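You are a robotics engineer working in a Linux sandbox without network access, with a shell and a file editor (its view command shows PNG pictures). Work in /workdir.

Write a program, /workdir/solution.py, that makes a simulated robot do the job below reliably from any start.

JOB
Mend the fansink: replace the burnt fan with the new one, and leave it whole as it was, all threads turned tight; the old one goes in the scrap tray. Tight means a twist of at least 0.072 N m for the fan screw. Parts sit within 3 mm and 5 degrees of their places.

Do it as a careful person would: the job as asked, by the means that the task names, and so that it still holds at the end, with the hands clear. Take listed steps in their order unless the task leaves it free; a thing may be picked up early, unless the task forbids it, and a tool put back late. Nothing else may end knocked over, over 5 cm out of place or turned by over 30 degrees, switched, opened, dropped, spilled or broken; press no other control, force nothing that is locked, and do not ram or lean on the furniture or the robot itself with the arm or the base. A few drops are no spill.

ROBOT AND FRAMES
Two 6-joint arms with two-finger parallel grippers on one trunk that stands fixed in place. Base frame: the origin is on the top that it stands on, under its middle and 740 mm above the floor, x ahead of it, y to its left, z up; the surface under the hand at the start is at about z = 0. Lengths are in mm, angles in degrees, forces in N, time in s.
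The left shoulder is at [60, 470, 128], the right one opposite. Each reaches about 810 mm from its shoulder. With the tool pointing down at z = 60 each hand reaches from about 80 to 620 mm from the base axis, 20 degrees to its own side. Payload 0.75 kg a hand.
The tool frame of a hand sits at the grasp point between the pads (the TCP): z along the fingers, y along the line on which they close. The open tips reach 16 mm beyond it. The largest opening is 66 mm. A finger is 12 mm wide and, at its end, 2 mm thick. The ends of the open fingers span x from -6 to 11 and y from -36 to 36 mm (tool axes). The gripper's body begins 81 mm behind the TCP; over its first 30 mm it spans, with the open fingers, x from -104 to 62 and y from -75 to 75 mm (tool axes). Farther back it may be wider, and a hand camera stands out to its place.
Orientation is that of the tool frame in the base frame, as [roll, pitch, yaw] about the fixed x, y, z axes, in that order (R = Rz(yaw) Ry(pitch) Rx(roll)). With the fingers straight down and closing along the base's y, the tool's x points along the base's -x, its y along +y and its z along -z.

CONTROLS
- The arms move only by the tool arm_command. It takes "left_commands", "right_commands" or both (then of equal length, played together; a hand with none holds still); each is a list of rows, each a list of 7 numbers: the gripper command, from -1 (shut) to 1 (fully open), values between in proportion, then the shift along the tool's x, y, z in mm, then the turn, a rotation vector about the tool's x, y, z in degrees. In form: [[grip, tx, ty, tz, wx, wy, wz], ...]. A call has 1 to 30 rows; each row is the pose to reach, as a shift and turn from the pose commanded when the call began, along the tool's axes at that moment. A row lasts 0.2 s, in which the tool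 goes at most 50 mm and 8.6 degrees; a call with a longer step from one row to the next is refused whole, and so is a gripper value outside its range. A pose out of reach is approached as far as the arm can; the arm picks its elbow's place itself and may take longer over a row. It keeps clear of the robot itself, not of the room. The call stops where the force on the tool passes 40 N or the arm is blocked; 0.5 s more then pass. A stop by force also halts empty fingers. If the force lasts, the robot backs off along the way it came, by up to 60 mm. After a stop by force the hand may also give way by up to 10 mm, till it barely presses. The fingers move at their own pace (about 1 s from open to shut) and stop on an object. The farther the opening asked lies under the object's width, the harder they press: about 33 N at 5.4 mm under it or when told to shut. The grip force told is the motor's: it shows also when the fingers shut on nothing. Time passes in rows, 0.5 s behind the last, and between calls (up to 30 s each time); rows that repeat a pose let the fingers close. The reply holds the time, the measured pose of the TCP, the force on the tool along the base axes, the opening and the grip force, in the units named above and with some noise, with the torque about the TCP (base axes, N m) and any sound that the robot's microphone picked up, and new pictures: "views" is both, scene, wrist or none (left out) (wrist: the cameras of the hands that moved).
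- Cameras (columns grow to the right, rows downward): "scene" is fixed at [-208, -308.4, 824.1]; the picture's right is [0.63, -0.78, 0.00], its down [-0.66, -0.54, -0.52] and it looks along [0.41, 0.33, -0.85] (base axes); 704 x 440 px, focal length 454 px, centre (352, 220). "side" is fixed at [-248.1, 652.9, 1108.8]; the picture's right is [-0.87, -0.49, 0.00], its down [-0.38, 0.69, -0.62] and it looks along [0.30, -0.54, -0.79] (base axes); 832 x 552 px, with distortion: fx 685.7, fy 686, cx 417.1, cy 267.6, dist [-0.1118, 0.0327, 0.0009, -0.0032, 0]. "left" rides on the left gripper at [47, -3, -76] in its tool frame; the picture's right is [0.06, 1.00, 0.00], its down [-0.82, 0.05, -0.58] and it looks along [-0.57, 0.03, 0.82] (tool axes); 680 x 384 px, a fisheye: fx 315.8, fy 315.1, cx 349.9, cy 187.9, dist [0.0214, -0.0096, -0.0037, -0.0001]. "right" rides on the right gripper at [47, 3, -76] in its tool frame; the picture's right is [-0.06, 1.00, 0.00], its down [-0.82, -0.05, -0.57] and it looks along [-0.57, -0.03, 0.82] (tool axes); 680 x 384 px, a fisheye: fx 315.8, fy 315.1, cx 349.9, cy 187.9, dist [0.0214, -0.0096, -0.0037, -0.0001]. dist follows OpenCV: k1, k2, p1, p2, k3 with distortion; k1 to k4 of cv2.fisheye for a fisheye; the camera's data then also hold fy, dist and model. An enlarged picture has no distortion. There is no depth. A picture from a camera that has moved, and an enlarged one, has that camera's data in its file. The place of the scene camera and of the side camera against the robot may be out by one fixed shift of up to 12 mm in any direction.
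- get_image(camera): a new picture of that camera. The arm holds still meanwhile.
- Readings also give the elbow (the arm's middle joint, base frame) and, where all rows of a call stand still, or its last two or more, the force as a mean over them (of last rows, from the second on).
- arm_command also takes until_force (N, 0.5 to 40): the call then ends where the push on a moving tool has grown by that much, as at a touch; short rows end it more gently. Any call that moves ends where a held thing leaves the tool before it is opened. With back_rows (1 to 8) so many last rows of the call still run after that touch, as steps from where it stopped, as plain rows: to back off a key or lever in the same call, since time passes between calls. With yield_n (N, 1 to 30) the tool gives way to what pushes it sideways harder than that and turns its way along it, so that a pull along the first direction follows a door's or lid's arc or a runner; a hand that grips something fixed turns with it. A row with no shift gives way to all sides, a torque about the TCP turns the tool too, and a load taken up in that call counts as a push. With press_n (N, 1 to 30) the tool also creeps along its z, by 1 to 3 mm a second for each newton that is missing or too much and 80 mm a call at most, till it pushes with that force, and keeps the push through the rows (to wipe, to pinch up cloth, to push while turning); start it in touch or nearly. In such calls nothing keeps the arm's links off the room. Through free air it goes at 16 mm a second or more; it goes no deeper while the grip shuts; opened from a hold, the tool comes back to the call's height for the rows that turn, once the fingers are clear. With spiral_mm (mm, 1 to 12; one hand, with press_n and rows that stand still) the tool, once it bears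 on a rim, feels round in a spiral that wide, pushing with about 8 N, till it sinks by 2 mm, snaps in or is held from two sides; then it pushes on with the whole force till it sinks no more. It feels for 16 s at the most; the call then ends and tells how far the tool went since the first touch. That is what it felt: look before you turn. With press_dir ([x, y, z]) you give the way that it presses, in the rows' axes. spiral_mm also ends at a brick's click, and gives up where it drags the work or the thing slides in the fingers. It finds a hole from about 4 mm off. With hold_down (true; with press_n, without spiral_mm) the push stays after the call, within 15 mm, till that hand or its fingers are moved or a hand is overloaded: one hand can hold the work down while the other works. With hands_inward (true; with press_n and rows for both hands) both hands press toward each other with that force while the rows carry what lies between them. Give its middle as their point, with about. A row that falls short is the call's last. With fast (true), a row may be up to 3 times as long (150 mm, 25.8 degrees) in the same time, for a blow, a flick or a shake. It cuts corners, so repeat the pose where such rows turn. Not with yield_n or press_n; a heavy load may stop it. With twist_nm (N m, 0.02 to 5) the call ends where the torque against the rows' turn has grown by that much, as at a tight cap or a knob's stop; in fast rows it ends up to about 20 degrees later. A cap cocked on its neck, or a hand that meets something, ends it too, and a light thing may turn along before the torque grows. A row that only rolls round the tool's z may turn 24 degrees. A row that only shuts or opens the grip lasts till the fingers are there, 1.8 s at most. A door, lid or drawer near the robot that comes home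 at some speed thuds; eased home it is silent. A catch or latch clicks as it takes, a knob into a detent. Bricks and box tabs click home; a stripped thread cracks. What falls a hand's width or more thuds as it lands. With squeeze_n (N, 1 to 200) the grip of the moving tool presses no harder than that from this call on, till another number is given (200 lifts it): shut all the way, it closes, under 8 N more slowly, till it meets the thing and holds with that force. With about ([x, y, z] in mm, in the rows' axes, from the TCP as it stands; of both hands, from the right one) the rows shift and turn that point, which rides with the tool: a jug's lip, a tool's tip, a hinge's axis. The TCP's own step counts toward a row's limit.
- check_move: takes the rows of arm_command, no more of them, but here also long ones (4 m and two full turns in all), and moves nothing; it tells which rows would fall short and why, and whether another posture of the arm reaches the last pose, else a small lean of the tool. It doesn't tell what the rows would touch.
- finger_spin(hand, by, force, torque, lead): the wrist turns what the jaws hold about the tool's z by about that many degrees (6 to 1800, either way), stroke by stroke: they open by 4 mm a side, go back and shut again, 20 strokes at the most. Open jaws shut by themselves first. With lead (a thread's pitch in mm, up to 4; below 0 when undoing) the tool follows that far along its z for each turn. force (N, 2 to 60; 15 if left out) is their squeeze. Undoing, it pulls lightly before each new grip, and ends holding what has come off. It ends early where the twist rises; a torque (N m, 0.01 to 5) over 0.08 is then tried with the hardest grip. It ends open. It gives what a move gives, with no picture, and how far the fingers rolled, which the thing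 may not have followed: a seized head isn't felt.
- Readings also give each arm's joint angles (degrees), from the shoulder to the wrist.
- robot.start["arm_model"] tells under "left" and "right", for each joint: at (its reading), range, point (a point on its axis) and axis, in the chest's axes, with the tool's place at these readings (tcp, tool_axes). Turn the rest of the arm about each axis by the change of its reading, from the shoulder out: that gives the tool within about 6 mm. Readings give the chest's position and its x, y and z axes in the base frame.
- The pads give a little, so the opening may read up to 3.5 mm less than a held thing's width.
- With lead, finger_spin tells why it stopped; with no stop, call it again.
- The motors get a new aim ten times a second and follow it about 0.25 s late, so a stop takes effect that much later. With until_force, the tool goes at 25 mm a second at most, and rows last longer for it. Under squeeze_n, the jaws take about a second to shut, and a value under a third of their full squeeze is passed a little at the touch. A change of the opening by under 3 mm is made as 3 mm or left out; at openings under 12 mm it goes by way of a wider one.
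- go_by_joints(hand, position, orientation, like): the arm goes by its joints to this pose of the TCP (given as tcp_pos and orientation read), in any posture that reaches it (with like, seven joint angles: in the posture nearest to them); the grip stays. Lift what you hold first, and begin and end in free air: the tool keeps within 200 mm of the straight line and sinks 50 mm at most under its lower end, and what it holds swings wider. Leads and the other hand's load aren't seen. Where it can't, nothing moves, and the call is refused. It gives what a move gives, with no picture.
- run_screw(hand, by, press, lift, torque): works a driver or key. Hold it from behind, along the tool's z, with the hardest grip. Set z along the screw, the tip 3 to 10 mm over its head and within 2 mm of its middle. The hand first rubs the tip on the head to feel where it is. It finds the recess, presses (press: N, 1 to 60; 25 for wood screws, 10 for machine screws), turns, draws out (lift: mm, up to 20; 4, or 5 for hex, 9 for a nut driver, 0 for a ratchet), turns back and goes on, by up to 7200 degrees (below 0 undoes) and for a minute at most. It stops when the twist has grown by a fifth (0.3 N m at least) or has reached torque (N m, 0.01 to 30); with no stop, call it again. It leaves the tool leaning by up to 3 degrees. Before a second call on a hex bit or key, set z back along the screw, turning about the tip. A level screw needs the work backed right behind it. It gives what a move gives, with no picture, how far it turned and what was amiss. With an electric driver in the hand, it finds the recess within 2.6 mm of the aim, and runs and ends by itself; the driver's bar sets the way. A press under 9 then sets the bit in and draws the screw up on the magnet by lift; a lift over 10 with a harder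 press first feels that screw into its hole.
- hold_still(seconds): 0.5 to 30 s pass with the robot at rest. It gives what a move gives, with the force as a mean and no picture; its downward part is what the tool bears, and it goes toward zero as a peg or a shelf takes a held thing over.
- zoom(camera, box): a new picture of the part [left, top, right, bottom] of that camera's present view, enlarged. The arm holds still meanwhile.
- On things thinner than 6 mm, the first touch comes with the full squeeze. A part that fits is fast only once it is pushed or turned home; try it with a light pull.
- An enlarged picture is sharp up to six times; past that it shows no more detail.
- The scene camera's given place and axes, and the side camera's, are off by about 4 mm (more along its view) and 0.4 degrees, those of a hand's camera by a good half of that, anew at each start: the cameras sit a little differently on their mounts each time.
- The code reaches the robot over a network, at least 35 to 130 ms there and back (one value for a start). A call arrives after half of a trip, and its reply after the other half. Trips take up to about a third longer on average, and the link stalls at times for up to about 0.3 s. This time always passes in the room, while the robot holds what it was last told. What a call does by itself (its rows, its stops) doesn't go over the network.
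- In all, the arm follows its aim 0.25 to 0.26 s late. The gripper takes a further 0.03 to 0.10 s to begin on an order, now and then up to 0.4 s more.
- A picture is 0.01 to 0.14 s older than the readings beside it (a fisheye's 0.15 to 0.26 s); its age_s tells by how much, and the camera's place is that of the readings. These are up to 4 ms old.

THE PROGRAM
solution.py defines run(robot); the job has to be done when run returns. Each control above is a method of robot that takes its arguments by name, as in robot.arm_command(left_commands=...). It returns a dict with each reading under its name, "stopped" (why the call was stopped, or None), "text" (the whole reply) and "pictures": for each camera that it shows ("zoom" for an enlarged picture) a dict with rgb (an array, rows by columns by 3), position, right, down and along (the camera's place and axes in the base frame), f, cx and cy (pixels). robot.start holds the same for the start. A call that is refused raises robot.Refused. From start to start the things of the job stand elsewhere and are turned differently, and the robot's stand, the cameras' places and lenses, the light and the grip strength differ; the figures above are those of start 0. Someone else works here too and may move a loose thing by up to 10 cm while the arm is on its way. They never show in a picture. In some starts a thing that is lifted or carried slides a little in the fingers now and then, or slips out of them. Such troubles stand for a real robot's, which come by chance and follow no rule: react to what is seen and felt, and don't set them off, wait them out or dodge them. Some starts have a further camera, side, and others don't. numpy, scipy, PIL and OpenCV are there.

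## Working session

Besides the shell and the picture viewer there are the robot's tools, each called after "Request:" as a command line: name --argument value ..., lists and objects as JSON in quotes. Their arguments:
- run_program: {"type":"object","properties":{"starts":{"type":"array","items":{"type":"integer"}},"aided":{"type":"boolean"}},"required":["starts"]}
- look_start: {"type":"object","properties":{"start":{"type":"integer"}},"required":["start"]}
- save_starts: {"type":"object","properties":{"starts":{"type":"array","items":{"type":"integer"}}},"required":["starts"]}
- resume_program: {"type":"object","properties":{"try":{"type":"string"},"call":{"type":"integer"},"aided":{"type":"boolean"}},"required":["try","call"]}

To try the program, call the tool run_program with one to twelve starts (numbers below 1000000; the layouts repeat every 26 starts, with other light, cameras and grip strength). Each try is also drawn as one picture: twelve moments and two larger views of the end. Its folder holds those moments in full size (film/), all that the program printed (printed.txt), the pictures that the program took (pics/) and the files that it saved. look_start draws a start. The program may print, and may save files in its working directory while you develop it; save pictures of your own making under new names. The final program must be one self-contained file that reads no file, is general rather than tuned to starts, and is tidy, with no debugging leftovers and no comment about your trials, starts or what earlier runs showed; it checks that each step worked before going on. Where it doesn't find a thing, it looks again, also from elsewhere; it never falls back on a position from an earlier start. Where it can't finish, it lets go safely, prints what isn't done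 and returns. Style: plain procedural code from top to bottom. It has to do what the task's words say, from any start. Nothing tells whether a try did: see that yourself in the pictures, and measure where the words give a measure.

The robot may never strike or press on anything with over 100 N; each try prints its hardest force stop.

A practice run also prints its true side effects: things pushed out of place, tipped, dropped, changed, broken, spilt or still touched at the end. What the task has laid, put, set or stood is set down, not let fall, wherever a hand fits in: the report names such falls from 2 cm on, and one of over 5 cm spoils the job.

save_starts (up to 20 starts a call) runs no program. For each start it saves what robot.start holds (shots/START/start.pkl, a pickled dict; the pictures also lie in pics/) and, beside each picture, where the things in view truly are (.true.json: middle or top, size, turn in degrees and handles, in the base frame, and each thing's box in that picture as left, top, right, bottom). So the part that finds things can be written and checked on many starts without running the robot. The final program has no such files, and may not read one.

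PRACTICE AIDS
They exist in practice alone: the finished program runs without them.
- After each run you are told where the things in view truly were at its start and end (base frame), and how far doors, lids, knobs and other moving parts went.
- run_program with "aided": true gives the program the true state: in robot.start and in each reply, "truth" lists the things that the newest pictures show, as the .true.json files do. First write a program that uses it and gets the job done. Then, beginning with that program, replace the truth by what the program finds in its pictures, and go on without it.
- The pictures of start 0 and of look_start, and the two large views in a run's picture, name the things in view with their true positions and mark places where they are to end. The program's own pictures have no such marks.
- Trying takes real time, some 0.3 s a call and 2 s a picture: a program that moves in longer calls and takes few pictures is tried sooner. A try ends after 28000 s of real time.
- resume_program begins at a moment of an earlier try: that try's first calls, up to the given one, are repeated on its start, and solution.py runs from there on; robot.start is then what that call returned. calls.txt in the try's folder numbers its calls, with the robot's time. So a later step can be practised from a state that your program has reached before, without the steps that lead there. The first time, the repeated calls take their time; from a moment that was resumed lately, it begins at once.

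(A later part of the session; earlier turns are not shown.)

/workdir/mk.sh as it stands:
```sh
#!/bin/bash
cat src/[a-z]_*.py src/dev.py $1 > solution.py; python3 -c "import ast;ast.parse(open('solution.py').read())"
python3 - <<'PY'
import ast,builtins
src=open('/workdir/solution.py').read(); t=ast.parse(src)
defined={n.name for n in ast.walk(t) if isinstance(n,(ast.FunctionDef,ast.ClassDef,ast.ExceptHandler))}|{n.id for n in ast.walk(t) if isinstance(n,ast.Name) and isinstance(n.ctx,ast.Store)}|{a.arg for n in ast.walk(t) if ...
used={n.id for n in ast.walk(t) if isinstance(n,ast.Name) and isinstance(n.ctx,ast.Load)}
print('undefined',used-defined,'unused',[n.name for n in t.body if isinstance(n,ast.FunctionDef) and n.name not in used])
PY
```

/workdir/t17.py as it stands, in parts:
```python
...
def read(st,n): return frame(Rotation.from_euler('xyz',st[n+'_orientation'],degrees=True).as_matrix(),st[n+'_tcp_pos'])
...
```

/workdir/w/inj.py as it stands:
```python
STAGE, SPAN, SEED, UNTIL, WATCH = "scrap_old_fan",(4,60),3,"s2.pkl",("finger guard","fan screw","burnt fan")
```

Request:
run_program --starts '[4,7,9,13,17,19]' --aided true

```text
start 4: the program ran to its end; ended at 643 s after 460 calls; force stops 0; side effects: none; picture: runs/078_start4/film.png
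truly, at the start (base frame, mm): server heat sink middle [110.0, 0.0, 39.0], turned -90.0 degrees; new fan middle [127.0, -157.0, 13.0], turned 129.0 degrees; finger guard middle [110.0, 0.0, 66.0], turned -90.0 degrees; burnt fan middle [110.0, 0.0, 51.0], turned -90.0 degrees; scrap tray top [81.0, 203.0, 4.0], turned -89.0 degrees; fansink leaflet middle [340.0, 294.0, 133.0], turned -74.0 degrees; cold plate leaflet middle [336.0, -210.0, 133.0], turned 90.0 degrees; dust cap middle [535.0, 171.0, 10.0], turned 90.0 degrees; dust cap middle [535.0, 229.0, 10.0], turned 90.0 degrees; manifold block middle [580.0, -305.0, 8.0], turned 90.0 degrees; scrap tray middle [81.0, 203.0, 18.0], turned -89.0 degrees; hex driver middle [601.0, 341.0, 69.0], turned 90.0 degrees; copper base plate middle [580.0, -160.0, 9.0], turned 90.0 degrees
truly, at the end (base frame, mm): server heat sink middle [110.0, 0.0, 39.0], turned -90.0 degrees; new fan middle [127.0, -157.0, 13.0], turned 129.0 degrees; finger guard middle [81.0, 201.0, 33.0], turned -90.0 degrees; fan screw middle [55.0, 225.0, 24.0], turned -97.0 degrees; fan screw middle [104.0, 176.0, 24.0], turned -93.0 degrees; burnt fan middle [81.0, 201.0, 17.0], turned -90.0 degrees; scrap tray top [81.0, 203.0, 4.0], turned -89.0 degrees; short cross screwdriver middle [-10.0, -233.0, 69.0], turned -90.0 degrees; scrap tray middle [81.0, 203.0, 18.0], turned -89.0 degrees; fansink leaflet middle [340.0, 294.0, 133.0], turned -74.0 degrees; cold plate leaflet middle [336.0, -210.0, 133.0], turned 90.0 degrees
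DROP 46 [111.   8. 103.] [('guard', 110, 1, 67, -90, 0), ('screw', 85, 25, 57, 136, 0), ('screw', 135, -24, 57, 149, 0), ('t fan', 110, 1, 51, -90, 0)]
stage done [('guard', 81, 201, 33, -90, 0), ('screw', 55, 225, 24, -97, 0), ('screw', 104, 176, 24, -93, 0), ('t fan', 81, 201, 17, -90, 0)]

start 7: the program ran to its end; ended at 596 s after 442 calls; force stops 0; side effects: none; picture: runs/078_start7/film.png
truly, at the start (base frame, mm): server heat sink middle [110.0, 0.0, 39.0], turned -90.0 degrees; new fan middle [162.0, -193.0, 13.0], turned -78.0 degrees; finger guard middle [110.0, 0.0, 66.0], turned -90.0 degrees; fan screw middle [86.0, 24.0, 54.0], turned -90.0 degrees; fan screw middle [134.0, -25.0, 54.0], turned -90.0 degrees; burnt fan middle [110.0, 0.0, 51.0], turned -90.0 degrees; scrap tray top [22.0, 255.0, 4.0], turned -102.0 degrees; cold plate leaflet middle [336.0, -210.0, 133.0], turned 90.0 degrees; fansink leaflet middle [276.0, 320.0, 133.0], turned -96.0 degrees; dust cap middle [535.0, 229.0, 10.0], turned 90.0 degrees; dust cap middle [535.0, 171.0, 10.0], turned 90.0 degrees; copper base plate middle [580.0, -160.0, 9.0], turned 90.0 degrees; hex driver middle [602.0, 340.0, 69.0], turned 90.0 degrees; hose fitting middle [615.0, 224.0, 23.0], turned 90.0 degrees; hose fitting middle [615.0, 176.0, 23.0], turned 90.0 degrees; manifold block middle [580.0, -305.0, 8.0], turned 90.0 degrees
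truly, at the end (base frame, mm): server heat sink middle [110.0, 0.0, 39.0], turned -90.0 degrees; new fan middle [162.0, -193.0, 13.0], turned -78.0 degrees; finger guard middle [22.0, 252.0, 33.0], turned -91.0 degrees; fan screw middle [-2.0, 278.0, 24.0], turned -102.0 degrees; fan screw middle [46.0, 228.0, 24.0], turned -87.0 degrees; burnt fan middle [22.0, 252.0, 17.0], turned -91.0 degrees; scrap tray top [22.0, 255.0, 4.0], turned -102.0 degrees; short cross screwdriver middle [-10.0, -233.0, 69.0], turned -90.0 degrees; fansink leaflet middle [276.0, 320.0, 133.0], turned -96.0 degrees; scrap tray middle [22.0, 255.0, 18.0], turned -102.0 degrees; cold plate leaflet middle [336.0, -210.0, 133.0], turned 90.0 degrees
DROP 33 [106.   8. 101.] [('guard', 110, 0, 67, -90, 0), ('screw', 86, 25, 57, 137, 0), ('screw', 134, -24, 57, 147, 0), ('t fan', 110, 0, 51, -91, 0)]
stage done [('guard', 22, 252, 33, -91, 0), ('screw', -2, 278, 24, -102, 0), ('screw', 46, 228, 24, -87, 0), ('t fan', 22, 252, 17, -91, 0)]

start 9: the program ran to its end; ended at 311 s after 214 calls; force stops 0; side effects: none; picture: runs/078_start9/film.png
truly, at the start (base frame, mm): server heat sink middle [110.0, 0.0, 39.0], turned -90.0 degrees; new fan middle [127.0, -178.0, 13.0], turned -139.0 degrees; finger guard middle [110.0, 0.0, 66.0], turned -90.0 degrees; burnt fan middle [110.0, 0.0, 51.0], turned -90.0 degrees; scrap tray top [8.0, 173.0, 4.0], turned -80.0 degrees; fansink leaflet middle [306.0, 337.0, 133.0], turned -80.0 degrees; dust cap middle [535.0, 171.0, 10.0], turned 90.0 degrees; cold plate leaflet middle [336.0, -210.0, 133.0], turned 90.0 degrees; manifold block middle [580.0, -305.0, 8.0], turned 90.0 degrees; hose fitting middle [615.0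, 224.0, 23.0], turned 90.0 degrees; hex driver middle [601.0, 341.0, 69.0], turned 90.0 degrees; scrap tray middle [8.0, 173.0, 18.0], turned -80.0 degrees; copper base plate middle [580.0, -160.0, 9.0], turned 90.0 degrees; skived fin insert middle [695.0, 50.0, 7.0], turned 90.0 degrees
truly, at the end (base frame, mm): server heat sink middle [110.0, 0.0, 39.0], turned -90.0 degrees; new fan middle [127.0, -178.0, 13.0], turned -139.0 degrees; finger guard middle [15.0, 173.0, 8.0], turned -89.0 degrees; fan screw middle [-9.0, 197.0, 24.0], turned 128.0 degrees; fan screw middle [40.0, 149.0, 24.0], turned 144.0 degrees; burnt fan middle [109.0, 0.0, 51.0], turned -90.0 degrees; scrap tray top [8.0, 173.0, 4.0], turned -80.0 degrees; short cross screwdriver middle [-10.0, -233.0, 69.0], turned -90.0 degrees; fansink leaflet middle [306.0, 337.0, 133.0], turned -80.0 degrees; scrap tray middle [8.0, 173.0, 18.0], turned -80.0 degrees; cold plate leaflet middle [336.0, -210.0, 133.0], turned 90.0 degrees
DROP 24 [118.  -4.  64.] [('guard', 109, -1, 67, -90, 0), ('screw', 85, 24, 57, 128, 0), ('screw', 134, -25, 57, 144, 0), ('t fan', 109, 0, 51, -90, 0), ('guard', 109, -1, 68, -90, 0)]
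Stopped: the guard has fallen off the burnt fan. Not done: undo the screws and put the burnt fan in the scrap tray, fit the new fan, put the guard back, run the screws in, tighten the screws and put the screwdriver back.

start 13: the program ran to its end; ended at 565 s after 415 calls; force stops 0; side effects: none; picture: runs/078_start13/film.png
truly, at the start (base frame, mm): server heat sink middle [110.0, 0.0, 39.0], turned -90.0 degrees; new fan middle [112.0, -232.0, 13.0], turned -136.0 degrees; finger guard middle [110.0, 0.0, 66.0], turned -90.0 degrees; fan screw middle [86.0, 24.0, 54.0], turned -90.0 degrees; fan screw middle [134.0, -25.0, 54.0], turned -90.0 degrees; burnt fan middle [110.0, 0.0, 51.0], turned -90.0 degrees; scrap tray top [13.0, 253.0, 4.0], turned -91.0 degrees; cold plate leaflet middle [336.0, -210.0, 133.0], turned 90.0 degrees; fansink leaflet middle [338.0, 247.0, 133.0], turned -80.0 degrees; copper base plate middle [580.0, -160.0, 9.0], turned 90.0 degrees; hose fitting middle [615.0, 224.0, 23.0], turned 90.0 degrees; manifold block middle [580.0, -305.0, 8.0], turned 90.0 degrees; short cross screwdriver middle [-10.0, -233.0, 69.0], turned -90.0 degrees; scrap tray middle [13.0, 253.0, 18.0], turned -91.0 degrees; fibre gasket middle [685.0, -160.0, 18.0], turned 90.0 degrees; skived fin insert middle [695.0, -25.0, 7.0], turned 90.0 degrees
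truly, at the end (base frame, mm): server heat sink middle [110.0, 0.0, 39.0], turned -90.0 degrees; new fan middle [112.0, -232.0, 13.0], turned -136.0 degrees; finger guard middle [12.0, 252.0, 33.0], turned -91.0 degrees; fan screw middle [-12.0, 276.0, 24.0], turned -112.0 degrees; fan screw middle [36.0, 227.0, 24.0], turned -91.0 degrees; burnt fan middle [12.0, 252.0, 17.0], turned -90.0 degrees; scrap tray top [13.0, 253.0, 4.0], turned -91.0 degrees; short cross screwdriver middle [-10.0, -233.0, 69.0], turned -90.0 degrees; scrap tray middle [13.0, 253.0, 18.0], turned -91.0 degrees; fansink leaflet middle [338.0, 247.0, 133.0], turned -80.0 degrees; cold plate leaflet middle [336.0, -210.0, 133.0], turned 90.0 degrees
DROP 33 [119.  16. 102.] [('guard', 110, 1, 67, -90, 0), ('screw', 85, 25, 57, 126, 0), ('screw', 134, -24, 57, 145, 0), ('t fan', 110, 1, 51, -90, 0)]
stage done [('guard', 12, 252, 33, -91, 0), ('screw', -12, 276, 24, -112, 0), ('screw', 36, 227, 24, -91, 0), ('t fan', 12, 252, 17, -90, 0)]

start 17: the program ran to its end; ended at 599 s after 419 calls; force stops 0; side effects: none; picture: runs/078_start17/film.png
truly, at the start (base frame, mm): server heat sink middle [110.0, 0.0, 39.0], turned -90.0 degrees; new fan middle [176.0, -150.0, 13.0], turned -115.0 degrees; finger guard middle [110.0, 0.0, 66.0], turned -90.0 degrees; burnt fan middle [110.0, 0.0, 51.0], turned -90.0 degrees; scrap tray top [2.0, 195.0, 4.0], turned -87.0 degrees; cold plate leaflet middle [336.0, -210.0, 133.0], turned 90.0 degrees; fansink leaflet middle [298.0, 317.0, 133.0], turned -96.0 degrees; copper base plate middle [580.0, -160.0, 9.0], turned 90.0 degrees; dust cap middle [535.0, 171.0, 10.0], turned 90.0 degrees; dust cap middle [535.0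, 229.0, 10.0], turned 90.0 degrees; hex driver middle [602.0, 340.0, 69.0], turned 90.0 degrees; manifold block middle [580.0, -305.0, 8.0], turned 90.0 degrees; hose fitting middle [615.0, 176.0, 23.0], turned 90.0 degrees; hose fitting middle [615.0, 224.0, 23.0], turned 90.0 degrees; fibre gasket middle [685.0, -160.0, 18.0], turned 90.0 degrees; socket screw middle [695.0, 185.0, 18.0], turned 90.0 degrees
truly, at the end (base frame, mm): server heat sink middle [110.0, 0.0, 39.0], turned -90.0 degrees; new fan middle [176.0, -150.0, 13.0], turned -115.0 degrees; finger guard middle [3.0, 194.0, 33.0], turned -89.0 degrees; fan screw middle [-22.0, 218.0, 24.0], turned -82.0 degrees; fan screw middle [28.0, 169.0, 24.0], turned -84.0 degrees; burnt fan middle [3.0, 194.0, 17.0], turned -89.0 degrees; scrap tray top [2.0, 195.0, 4.0], turned -87.0 degrees; short cross screwdriver middle [-10.0, -233.0, 69.0], turned -90.0 degrees; fansink leaflet middle [298.0, 317.0, 133.0], turned -96.0 degrees; scrap tray middle [2.0, 195.0, 18.0], turned -87.0 degrees; cold plate leaflet middle [336.0, -210.0, 133.0], turned 90.0 degrees
DROP 26 [111.  -3.  71.] [('guard', 110, 0, 67, -90, 0), ('screw', 85, 25, 57, 139, 0), ('screw', 134, -24, 57, 131, 0), ('t fan', 109, 0, 51, -90, 0)]
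stage done [('guard', 3, 194, 33, -89, 0), ('screw', -22, 218, 24, -82, 0), ('screw', 28, 169, 24, -84, 0), ('t fan', 3, 194, 17, -89, 0)]

start 19: the program ran to its end; ended at 628 s after 441 calls; force stops 0; side effects: none; picture: runs/078_start19/film.png
truly, at the start (base frame, mm): server heat sink middle [110.0, 0.0, 39.0], turned -90.0 degrees; new fan middle [67.0, -248.0, 13.0], turned -16.0 degrees; finger guard middle [110.0, 0.0, 66.0], turned -90.0 degrees; burnt fan middle [110.0, 0.0, 51.0], turned -90.0 degrees; scrap tray top [45.0, 205.0, 4.0], turned -65.0 degrees; fansink leaflet middle [316.0, 294.0, 133.0], turned -74.0 degrees; cold plate leaflet middle [336.0, -210.0, 133.0], turned 90.0 degrees; dust cap middle [535.0, 171.0, 10.0], turned 90.0 degrees; manifold block middle [580.0, -305.0, 8.0], turned 90.0 degrees; hose fitting middle [615.0, 176.0, 23.0], turned 90.0 degrees; hose fitting middle [615.0, 224.0, 23.0], turned 90.0 degrees; hex driver middle [601.0, 341.0, 69.0], turned 90.0 degrees; scrap tray middle [45.0, 205.0, 18.0], turned -65.0 degrees; copper base plate middle [580.0, -160.0, 9.0], turned 90.0 degrees; skived fin insert middle [695.0, 50.0, 7.0], turned 90.0 degrees
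truly, at the end (base frame, mm): server heat sink middle [110.0, 0.0, 39.0], turned -90.0 degrees; new fan middle [67.0, -248.0, 13.0], turned -16.0 degrees; finger guard middle [46.0, 202.0, 33.0], turned -90.0 degrees; fan screw middle [21.0, 227.0, 24.0], turned -101.0 degrees; fan screw middle [70.0, 178.0, 24.0], turned -73.0 degrees; burnt fan middle [46.0, 202.0, 17.0], turned -90.0 degrees; scrap tray top [45.0, 205.0, 4.0], turned -65.0 degrees; short cross screwdriver middle [-10.0, -233.0, 69.0], turned -90.0 degrees; fansink leaflet middle [316.0, 294.0, 133.0], turned -74.0 degrees; scrap tray middle [45.0, 205.0, 18.0], turned -65.0 degrees; cold plate leaflet middle [336.0, -210.0, 133.0], turned 90.0 degrees
DROP 52 [114.  46.  99.] [('guard', 109, 0, 67, -90, 0), ('screw', 85, 25, 57, 136, 0), ('screw', 134, -24, 57, 150, 0), ('t fan', 109, 0, 51, -90, 0)]
stage done [('guard', 46, 202, 33, -90, 0), ('screw', 21, 227, 24, -101, 0), ('screw', 70, 178, 24, -73, 0), ('t fan', 46, 202, 17, -90, 0)]
```

```bash
cd /workdir; grep -h "^DROP" runs/070_*/printed.txt | cut -c1-150; ls -d runs/070_* | tr '\n' ' '; echo 'STAGE, SPAN, SEED, UNTIL, WATCH = "return_guard",(10,330),1,"s4.pkl",("finger guard","fan screw")' > w/inj.py; ./mk.sh "w/inj.py x20.py"
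```

```text
DROP 278 [137.  -9. 103.] [('guard', 161, 39, 9, -94, 10), ('screw', 134, 64, 20, 153, 14), ('screw', 184, 37, 16, -176, 96)]
DROP 300 [114.  -2. 104.] [('guard', 119, 62, 27, -77, 45), ('screw', 91, 88, 20, -47, 59), ('screw', 147, 39, 32, 158, 45)]
DROP 70 [ 44. 160. 106.] [('guard', 32, 173, 33, -90, 0), ('screw', 8, 197, 24, 144, 0), ('screw', 56, 148, 24, 146, 0)]
DROP 306 [109.   7. 100.] [('guard', 110, 0, 67, -90, 0), ('screw', 85, 24, 57, 149, 0), ('screw', 134, -25, 57, 140, 0)]
DROP 269 [120.  -9. 101.] [('guard', 115, 68, 23, -92, 43), ('screw', 92, 96, 12, 174, 56), ('screw', 133, 101, 3, 65, 86)]
DROP 89 [ 45. 215. 103.] [('guard', 25, 251, 33, -90, 0), ('screw', 1, 275, 24, 145, 0), ('screw', 50, 226, 24, 146, 0)]
DROP 171 [115.  90. 103.] [('guard', 93, 136, 38, -87, 10), ('screw', 67, 160, 32, 147, 10), ('screw', 117, 114, 20, 121, 10)]
DROP 247 [117.  -2. 103.] [('guard', 102, 68, 24, -82, 46), ('screw', 82, 90, 22, 165, 32), ('screw', 129, 63, 47, 164, 59)]
runs/070_start1 runs/070_start11 runs/070_start3 runs/070_start4 runs/070_start6 runs/070_start7 runs/070_start8 runs/070_start9 undefined {'zlib', 'inspect'} unused []
```

Request:
run_program --starts '[11,8,9,21,23,25]' --aided true

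```text
start 11: the program ran to its end; ended at 542 s after 421 calls; force stops 0; side effects: none; picture: runs/079_start11/film.png
truly, at the start (base frame, mm): server heat sink middle [110.0, 0.0, 39.0], turned -90.0 degrees; new fan middle [114.0, -269.0, 13.0], turned 38.0 degrees; finger guard middle [110.0, 0.0, 66.0], turned -90.0 degrees; fan screw middle [86.0, 24.0, 54.0], turned -90.0 degrees; fan screw middle [134.0, -25.0, 54.0], turned -90.0 degrees; burnt fan middle [110.0, 0.0, 51.0], turned -90.0 degrees; scrap tray top [60.0, 229.0, 4.0], turned -112.0 degrees; cold plate leaflet middle [336.0, -210.0, 133.0], turned 90.0 degrees; fansink leaflet middle [298.0, 258.0, 133.0], turned -93.0 degrees; copper base plate middle [580.0, -160.0, 9.0], turned 90.0 degrees; short cross screwdriver middle [-10.0, -233.0, 69.0], turned -90.0 degrees; scrap tray middle [60.0, 229.0, 18.0], turned -112.0 degrees; manifold block middle [580.0, -305.0, 8.0], turned 90.0 degrees; dust cap middle [535.0, 229.0, 10.0], turned 90.0 degrees; fibre gasket middle [685.0, -160.0, 18.0], turned 90.0 degrees; hose fitting middle [615.0, 176.0, 23.0], turned 90.0 degrees
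truly, at the end (base frame, mm): server heat sink middle [110.0, 0.0, 39.0], turned -90.0 degrees; new fan middle [110.0, 0.0, 51.0], turned -90.0 degrees; finger guard middle [110.0, 0.0, 67.0], turned -90.0 degrees; fan screw middle [103.0, 90.0, 7.0], turned -170.0 degrees; fan screw middle [134.0, -24.0, 57.0], turned 163.0 degrees; burnt fan middle [66.0, 230.0, 17.0], turned -89.0 degrees; scrap tray top [60.0, 229.0, 4.0], turned -112.0 degrees; short cross screwdriver middle [-10.0, -233.0, 69.0], turned -90.0 degrees; fansink leaflet middle [298.0, 258.0, 133.0], turned -93.0 degrees; scrap tray middle [60.0, 229.0, 18.0], turned -112.0 degrees; cold plate leaflet middle [336.0, -210.0, 133.0], turned 90.0 degrees
DROP 300 [113.   2. 102.] [('guard', 135, 68, 25, -69, 37), ('screw', 103, 95, 14, -158, 122), ('screw', 166, 49, 24, -175, 36)]
stage done [('guard', 110, 0, 67, -90, 0), ('screw', 103, 90, 7, -170, 98), ('screw', 134, -24, 57, 163, 0)]

start 8: the program ran to its end; ended at 528 s after 444 calls; force stops 0; side effects: none; picture: runs/079_start8/film.png
truly, at the start (base frame, mm): server heat sink middle [110.0, 0.0, 39.0], turned -90.0 degrees; new fan middle [91.0, -159.0, 13.0], turned -95.0 degrees; finger guard middle [110.0, 0.0, 66.0], turned -90.0 degrees; fan screw middle [134.0, -25.0, 54.0], turned -90.0 degrees; burnt fan middle [110.0, 0.0, 51.0], turned -90.0 degrees; scrap tray top [48.0, 204.0, 4.0], turned -112.0 degrees; cold plate leaflet middle [342.0, -212.0, 133.0], turned 91.0 degrees; fansink leaflet middle [347.0, 253.0, 133.0], turned -75.0 degrees; copper base plate middle [580.0, -160.0, 9.0], turned 90.0 degrees; manifold block middle [580.0, -305.0, 8.0], turned 90.0 degrees; scrap tray middle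 [48.0, 204.0, 18.0], turned -112.0 degrees; short cross screwdriver middle [-10.0, -233.0, 69.0], turned -90.0 degrees; hex driver middle [602.0, 340.0, 69.0], turned 90.0 degrees; fibre gasket middle [685.0, -160.0, 18.0], turned 90.0 degrees; hose fitting middle [615.0, 176.0, 23.0], turned 90.0 degrees; hose fitting middle [615.0, 224.0, 23.0], turned 90.0 degrees
truly, at the end (base frame, mm): server heat sink middle [110.0, 0.0, 39.0], turned -90.0 degrees; new fan middle [110.0, 1.0, 51.0], turned -90.0 degrees; finger guard middle [109.0, 0.0, 67.0], turned -90.0 degrees; fan screw middle [85.0, 25.0, 57.0], turned 144.0 degrees; fan screw middle [134.0, -24.0, 57.0], turned 126.0 degrees; burnt fan middle [47.0, 204.0, 17.0], turned -89.0 degrees; scrap tray top [48.0, 204.0, 4.0], turned -112.0 degrees; short cross screwdriver middle [-10.0, -233.0, 69.0], turned -90.0 degrees; scrap tray middle [48.0, 204.0, 18.0], turned -112.0 degrees; cold plate leaflet middle [342.0, -212.0, 133.0], turned 91.0 degrees; fansink leaflet middle [347.0, 253.0, 133.0], turned -75.0 degrees
DROP 171 [116.  91. 102.] [('guard', 92, 140, 39, -87, 0), ('screw', 66, 163, 26, 141, 0), ('screw', 117, 117, 26, 128, 0)]
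stage done [('guard', 109, 0, 67, -90, 0), ('screw', 85, 25, 57, 144, 0), ('screw', 134, -24, 57, 126, 0)]

start 9: the program ran to its end; ended at 539 s after 422 calls; force stops 0; side effects: none; picture: runs/079_start9/film.png
truly, at the start (base frame, mm): server heat sink middle [110.0, 0.0, 39.0], turned -90.0 degrees; new fan middle [127.0, -178.0, 13.0], turned -139.0 degrees; finger guard middle [110.0, 0.0, 66.0], turned -90.0 degrees; burnt fan middle [110.0, 0.0, 51.0], turned -90.0 degrees; scrap tray top [8.0, 173.0, 4.0], turned -80.0 degrees; fansink leaflet middle [306.0, 337.0, 133.0], turned -80.0 degrees; dust cap middle [535.0, 171.0, 10.0], turned 90.0 degrees; cold plate leaflet middle [336.0, -210.0, 133.0], turned 90.0 degrees; manifold block middle [580.0, -305.0, 8.0], turned 90.0 degrees; hose fitting middle [615.0, 224.0, 23.0], turned 90.0 degrees; hex driver middle [601.0, 341.0, 69.0], turned 90.0 degrees; scrap tray middle [8.0, 173.0, 18.0], turned -80.0 degrees; copper base plate middle [580.0, -160.0, 9.0], turned 90.0 degrees; skived fin insert middle [695.0, 50.0, 7.0], turned 90.0 degrees
truly, at the end (base frame, mm): server heat sink middle [110.0, 0.0, 39.0], turned -90.0 degrees; new fan middle [110.0, 0.0, 51.0], turned -90.0 degrees; finger guard middle [110.0, 1.0, 67.0], turned -90.0 degrees; fan screw middle [85.0, 25.0, 57.0], turned 159.0 degrees; fan screw middle [135.0, -28.0, 82.0], turned 145.0 degrees; burnt fan middle [16.0, 176.0, 17.0], turned -90.0 degrees; scrap tray top [8.0, 173.0, 4.0], turned -80.0 degrees; short cross screwdriver middle [-10.0, -233.0, 69.0], turned -90.0 degrees; fansink leaflet middle [306.0, 337.0, 133.0], turned -80.0 degrees; scrap tray middle [8.0, 173.0, 18.0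], turned -80.0 degrees; cold plate leaflet middle [336.0, -210.0, 133.0], turned 90.0 degrees
DROP 247 [116.  -3. 103.] [('guard', 103, 67, 32, -73, 50), ('screw', 75, 84, 24, 161, 37), ('screw', 131, 56, 48, 175, 64)]
stage done [('guard', 110, 1, 67, -90, 0), ('screw', 85, 25, 57, 159, 0), ('screw', 135, -28, 82, 145, 15)]

start 21: the program ran to its end; ended at 508 s after 421 calls; force stops 0; side effects: none; picture: runs/079_start21/film.png
truly, at the start (base frame, mm): server heat sink middle [110.0, 0.0, 39.0], turned -90.0 degrees; new fan middle [142.0, -141.0, 13.0], turned -59.0 degrees; finger guard middle [110.0, 0.0, 66.0], turned -90.0 degrees; fan screw middle [86.0, 24.0, 54.0], turned -90.0 degrees; fan screw middle [134.0, -25.0, 54.0], turned -90.0 degrees; burnt fan middle [110.0, 0.0, 51.0], turned -90.0 degrees; scrap tray top [5.0, 248.0, 4.0], turned -85.0 degrees; fansink leaflet middle [340.0, 233.0, 133.0], turned -88.0 degrees; cold plate leaflet middle [336.0, -210.0, 133.0], turned 90.0 degrees; hex driver middle [602.0, 340.0, 69.0], turned 90.0 degrees; hose fitting middle [615.0, 224.0, 23.0], turned 90.0 degrees; copper base plate middle [580.0, -160.0, 9.0], turned 90.0 degrees; manifold block middle [580.0, -305.0, 8.0], turned 90.0 degrees; socket screw middle [695.0, 215.0, 18.0], turned 90.0 degrees; scrap tray middle [5.0, 248.0, 18.0], turned -85.0 degrees; short cross screwdriver middle [-10.0, -233.0, 69.0], turned -90.0 degrees
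truly, at the end (base frame, mm): server heat sink middle [110.0, 0.0, 39.0], turned -90.0 degrees; new fan middle [110.0, 0.0, 51.0], turned -90.0 degrees; finger guard middle [110.0, 0.0, 67.0], turned -90.0 degrees; fan screw middle [86.0, 25.0, 57.0], turned 140.0 degrees; fan screw middle [135.0, -24.0, 57.0], turned 145.0 degrees; burnt fan middle [2.0, 247.0, 17.0], turned -90.0 degrees; scrap tray top [5.0, 248.0, 4.0], turned -85.0 degrees; short cross screwdriver middle [-10.0, -233.0, 69.0], turned -90.0 degrees; scrap tray middle [5.0, 248.0, 18.0], turned -85.0 degrees; fansink leaflet middle [340.0, 233.0, 133.0], turned -88.0 degrees; cold plate leaflet middle [336.0, -210.0, 133.0], turned 90.0 degrees
DROP 65 [ 23. 223. 102.] [('guard', 3, 247, 33, -90, 0), ('screw', -22, 272, 24, 140, 0), ('screw', 28, 223, 24, 145, 0)]
stage done [('guard', 110, 0, 67, -90, 0), ('screw', 86, 25, 57, 140, 0), ('screw', 135, -24, 57, 145, 0)]

start 23: the program ran to its end; ended at 484 s after 358 calls; force stops 0; side effects: none; picture: runs/079_start23/film.png
truly, at the start (base frame, mm): server heat sink middle [110.0, 0.0, 39.0], turned -90.0 degrees; new fan middle [153.0, -171.0, 13.0], turned 82.0 degrees; finger guard middle [110.0, 0.0, 66.0], turned -90.0 degrees; burnt fan middle [110.0, 0.0, 51.0], turned -90.0 degrees; scrap tray top [52.0, 222.0, 4.0], turned -128.0 degrees; fansink leaflet middle [281.0, 286.0, 133.0], turned -91.0 degrees; dust cap middle [535.0, 171.0, 10.0], turned 90.0 degrees; dust cap middle [535.0, 229.0, 10.0], turned 90.0 degrees; cold plate leaflet middle [336.0, -210.0, 133.0], turned 90.0 degrees; hex driver middle [601.0, 341.0, 69.0], turned 90.0 degrees; hose fitting middle [615.0, 176.0, 23.0],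 turned 90.0 degrees; hose fitting middle [615.0, 224.0, 23.0], turned 90.0 degrees; manifold block middle [580.0, -305.0, 8.0], turned 90.0 degrees; scrap tray middle [52.0, 222.0, 18.0], turned -128.0 degrees; skived fin insert middle [695.0, 50.0, 7.0], turned 90.0 degrees; copper base plate middle [580.0, -160.0, 9.0], turned 90.0 degrees
truly, at the end (base frame, mm): server heat sink middle [110.0, 0.0, 39.0], turned -90.0 degrees; new fan middle [110.0, 0.0, 51.0], turned -90.0 degrees; finger guard middle [140.0, 120.0, 6.0], turned 45.0 degrees; fan screw middle [106.0, 120.0, 20.0], turned -155.0 degrees; fan screw middle [180.0, 117.0, 9.0], turned -177.0 degrees; burnt fan middle [48.0, 219.0, 17.0], turned -89.0 degrees; scrap tray top [52.0, 222.0, 4.0], turned -128.0 degrees; short cross screwdriver middle [-10.0, -233.0, 69.0], turned -90.0 degrees; fansink leaflet middle [281.0, 286.0, 133.0], turned -91.0 degrees; scrap tray middle [52.0, 222.0, 18.0], turned -128.0 degrees; cold plate leaflet middle [336.0, -210.0, 133.0], turned 90.0 degrees
DROP 290 [125.   5. 102.] [('guard', 140, 120, 6, 45, 176), ('screw', 106, 120, 20, -155, 180), ('screw', 180, 117, 9, -177, 88)]
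Stopped: the guard was not found. Not done: put the guard back, run the screws in, tighten the screws and put the screwdriver back.

start 25: the program ran to its end; ended at 452 s after 386 calls; force stops 0; side effects: none; picture: runs/079_start25/film.png
truly, at the start (base frame, mm): server heat sink middle [110.0, 0.0, 39.0], turned -90.0 degrees; new fan middle [161.0, -246.0, 13.0], turned 130.0 degrees; finger guard middle [110.0, 0.0, 66.0], turned -90.0 degrees; fan screw middle [86.0, 24.0, 54.0], turned -90.0 degrees; fan screw middle [134.0, -25.0, 54.0], turned -90.0 degrees; burnt fan middle [110.0, 0.0, 51.0], turned -90.0 degrees; scrap tray top [129.0, 219.0, 4.0], turned -84.0 degrees; cold plate leaflet middle [336.0, -210.0, 133.0], turned 90.0 degrees; fansink leaflet middle [365.0, 296.0, 133.0], turned -96.0 degrees; copper base plate middle [580.0, -160.0, 9.0], turned 90.0 degrees; dust cap middle [535.0, 171.0, 10.0], turned 90.0 degrees; scrap tray middle [129.0, 219.0, 18.0], turned -84.0 degrees; dust cap middle [535.0, 229.0, 10.0], turned 90.0 degrees; manifold block middle [580.0, -305.0, 8.0], turned 90.0 degrees; hose fitting middle [615.0, 176.0, 23.0], turned 90.0 degrees; fibre gasket middle [685.0, -160.0, 18.0], turned 90.0 degrees
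truly, at the end (base frame, mm): server heat sink middle [110.0, 0.0, 39.0], turned -90.0 degrees; new fan middle [111.0, 0.0, 51.0], turned -90.0 degrees; finger guard middle [111.0, 0.0, 67.0], turned -90.0 degrees; fan screw middle [116.0, 223.0, 32.0], turned -146.0 degrees; fan screw middle [135.0, -24.0, 57.0], turned 146.0 degrees; burnt fan middle [131.0, 218.0, 17.0], turned -90.0 degrees; scrap tray top [129.0, 219.0, 4.0], turned -84.0 degrees; short cross screwdriver middle [-10.0, -233.0, 69.0], turned -90.0 degrees; scrap tray middle [129.0, 219.0, 18.0], turned -84.0 degrees; cold plate leaflet middle [336.0, -210.0, 133.0], turned 90.0 degrees; fansink leaflet middle [365.0, 296.0, 133.0], turned -96.0 degrees
DROP 114 [138. 145. 104.] [('guard', 132, 189, 33, -87, 0), ('screw', 106, 219, 38, -165, 102), ('screw', 157, 165, 24, 144, 0)]
stage done [('guard', 111, 0, 67, -90, 0), ('screw', 116, 223, 32, -146, 86), ('screw', 135, -24, 57, 146, 0)]
```

```bash
cd /workdir && python3 fin.py && cp solution.py w/final_v5.py && wc -l solution.py && python3 -m pyflakes solution.py 2>&1 | head; python3 -c "import ast;ast.parse(open('solution.py').read())"; diff w/final_v4.py solution.py | head -200
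```

```text
undefined set()
unused top-level ['run'] []
unused in fin_edges {'at'}
unused in ring_edges {'at'}
unused in blade_edges {'at'}
unused in hole_edges {'at'}
long lines []
lines 1749
1748 solution.py
python3.13: No module named pyflakes
940a941
>     """Take the hand's bearings from the jig, and the screw's place from the guard. Tells whether the jig showed."""
942,948c943,948
<     if locate(hand, jig, view, steady):
<         place = jig @ upright(0, 0, FAN_TOP)
<         guard, share = part_in(view, eye(hand, view), guard_edges, place, (8, 5, 3, 2, 2), SEATED)
<         if share > 0.45:
<             screw["rim"] = apply(guard, (*screw["corner"], GUARD_HEIGHT))
<             return True
<     return False
---
>     if not locate(hand, jig, view, steady):
>         return False
>     guard, share = part_in(view, eye(hand, view), guard_edges, jig @ upright(0, 0, FAN_TOP), (8, 5, 3, 2, 2), SEATED)
>     if share > 0.45:
>         screw["rim"] = apply(guard, (*screw["corner"], GUARD_HEIGHT))
>     return True
996,1003c996,1007
<     view = dict(look(hand, CLOSE_BOX), mask=None)
<     camera, guess = eye(hand, view), screw["rim"] + [0, 0, HEAD_HEIGHT + THREAD_DEPTH / 2]
<     at = camera[:3, 3] - guess
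<     edges = head_edges(at)
<     edges[:, :2] = at[:2] + (edges[:, :2] - at[:2]) * at[2] / (at[2] - edges[:, 2:3])
<     x, y, _ = sweep(view, camera, edges, guess[2], guess, 4, [0], 0.1, 1, 1.0)[0]
<     T, share = fit(view, inv(camera) @ upright(x, y, guess[2]), head_edges, (6, 4, 3, 2, 2), UNTURNED, 2.0)
<     if share < 0.5:
---
>     for _ in range(3):
>         view = dict(look(hand, CLOSE_BOX), mask=None)
>         camera, guess = eye(hand, view), screw["rim"] + [0, 0, HEAD_HEIGHT + THREAD_DEPTH / 2]
>         at = camera[:3, 3] - guess
>         edges = head_edges(at)
>         edges[:, :2] = at[:2] + (edges[:, :2] - at[:2]) * at[2] / (at[2] - edges[:, 2:3])
>         x, y, _ = sweep(view, camera, edges, guess[2], guess, 4, [0], 0.1, 1, 1.0)[0]
>         T, share = fit(view, inv(camera) @ upright(x, y, guess[2]), head_edges, (6, 4, 3, 2, 2), UNTURNED, 2.0)
>         if share > 0.5:
>             break
>         reach_screw(hand, screw)
>     else:
1039c1043,1047
<     recess = see_head(hand, screw)[0]
---
>     recess, out = see_head(hand, screw)
>     if out > THREAD_DEPTH - 0.7:                       # caught on its thread's start, it only turns inward
>         screw["out"] = THREAD_DEPTH
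>         long_strokes(hand, screw, 480, True)
>         recess = see_head(hand, screw)[0]
1044d1051
<         screw["out"] = 0.0
1139c1146
<         if share < 0.5:
---
>         if share < 0.42:
1576,1577c1583,1584
< def sink_hangs_on(hand, load):
<     """Whether the heat sink's fins show under the lifted fan."""
---
> def sink_hangs_on(hand, load, jig):
>     """Whether the heat sink's fins show right under the lifted fan, and not down in the jig."""
1579,1580c1586,1589
<     sinks = [load["pose"] @ upright(0, 0, -FAN_TOP - below) for below in (0, THREAD_DEPTH / 2, THREAD_DEPTH)]
<     return any(part_in(view, hand["mount"], fin_edges, sink, (4, 3, 2), SEATED)[1] > 0.42 for sink in sinks)
---
>     locate(hand, jig, view, steady=True)
>     sinks = [load_at(hand, load) @ upright(0, 0, -FAN_TOP - below) for below in (0, THREAD_DEPTH / 2, THREAD_DEPTH)]
>     *hanging, in_jig = (part_in(view, eye(hand, view), fin_edges, sink, (4, 3, 2), SEATED)[1] for sink in [*sinks, jig])
>     return max(hanging) > max(0.35, in_jig)
1600c1609
<             if sink_hangs_on(hand, load):
---
>             if sink_hangs_on(hand, load, jig):
```

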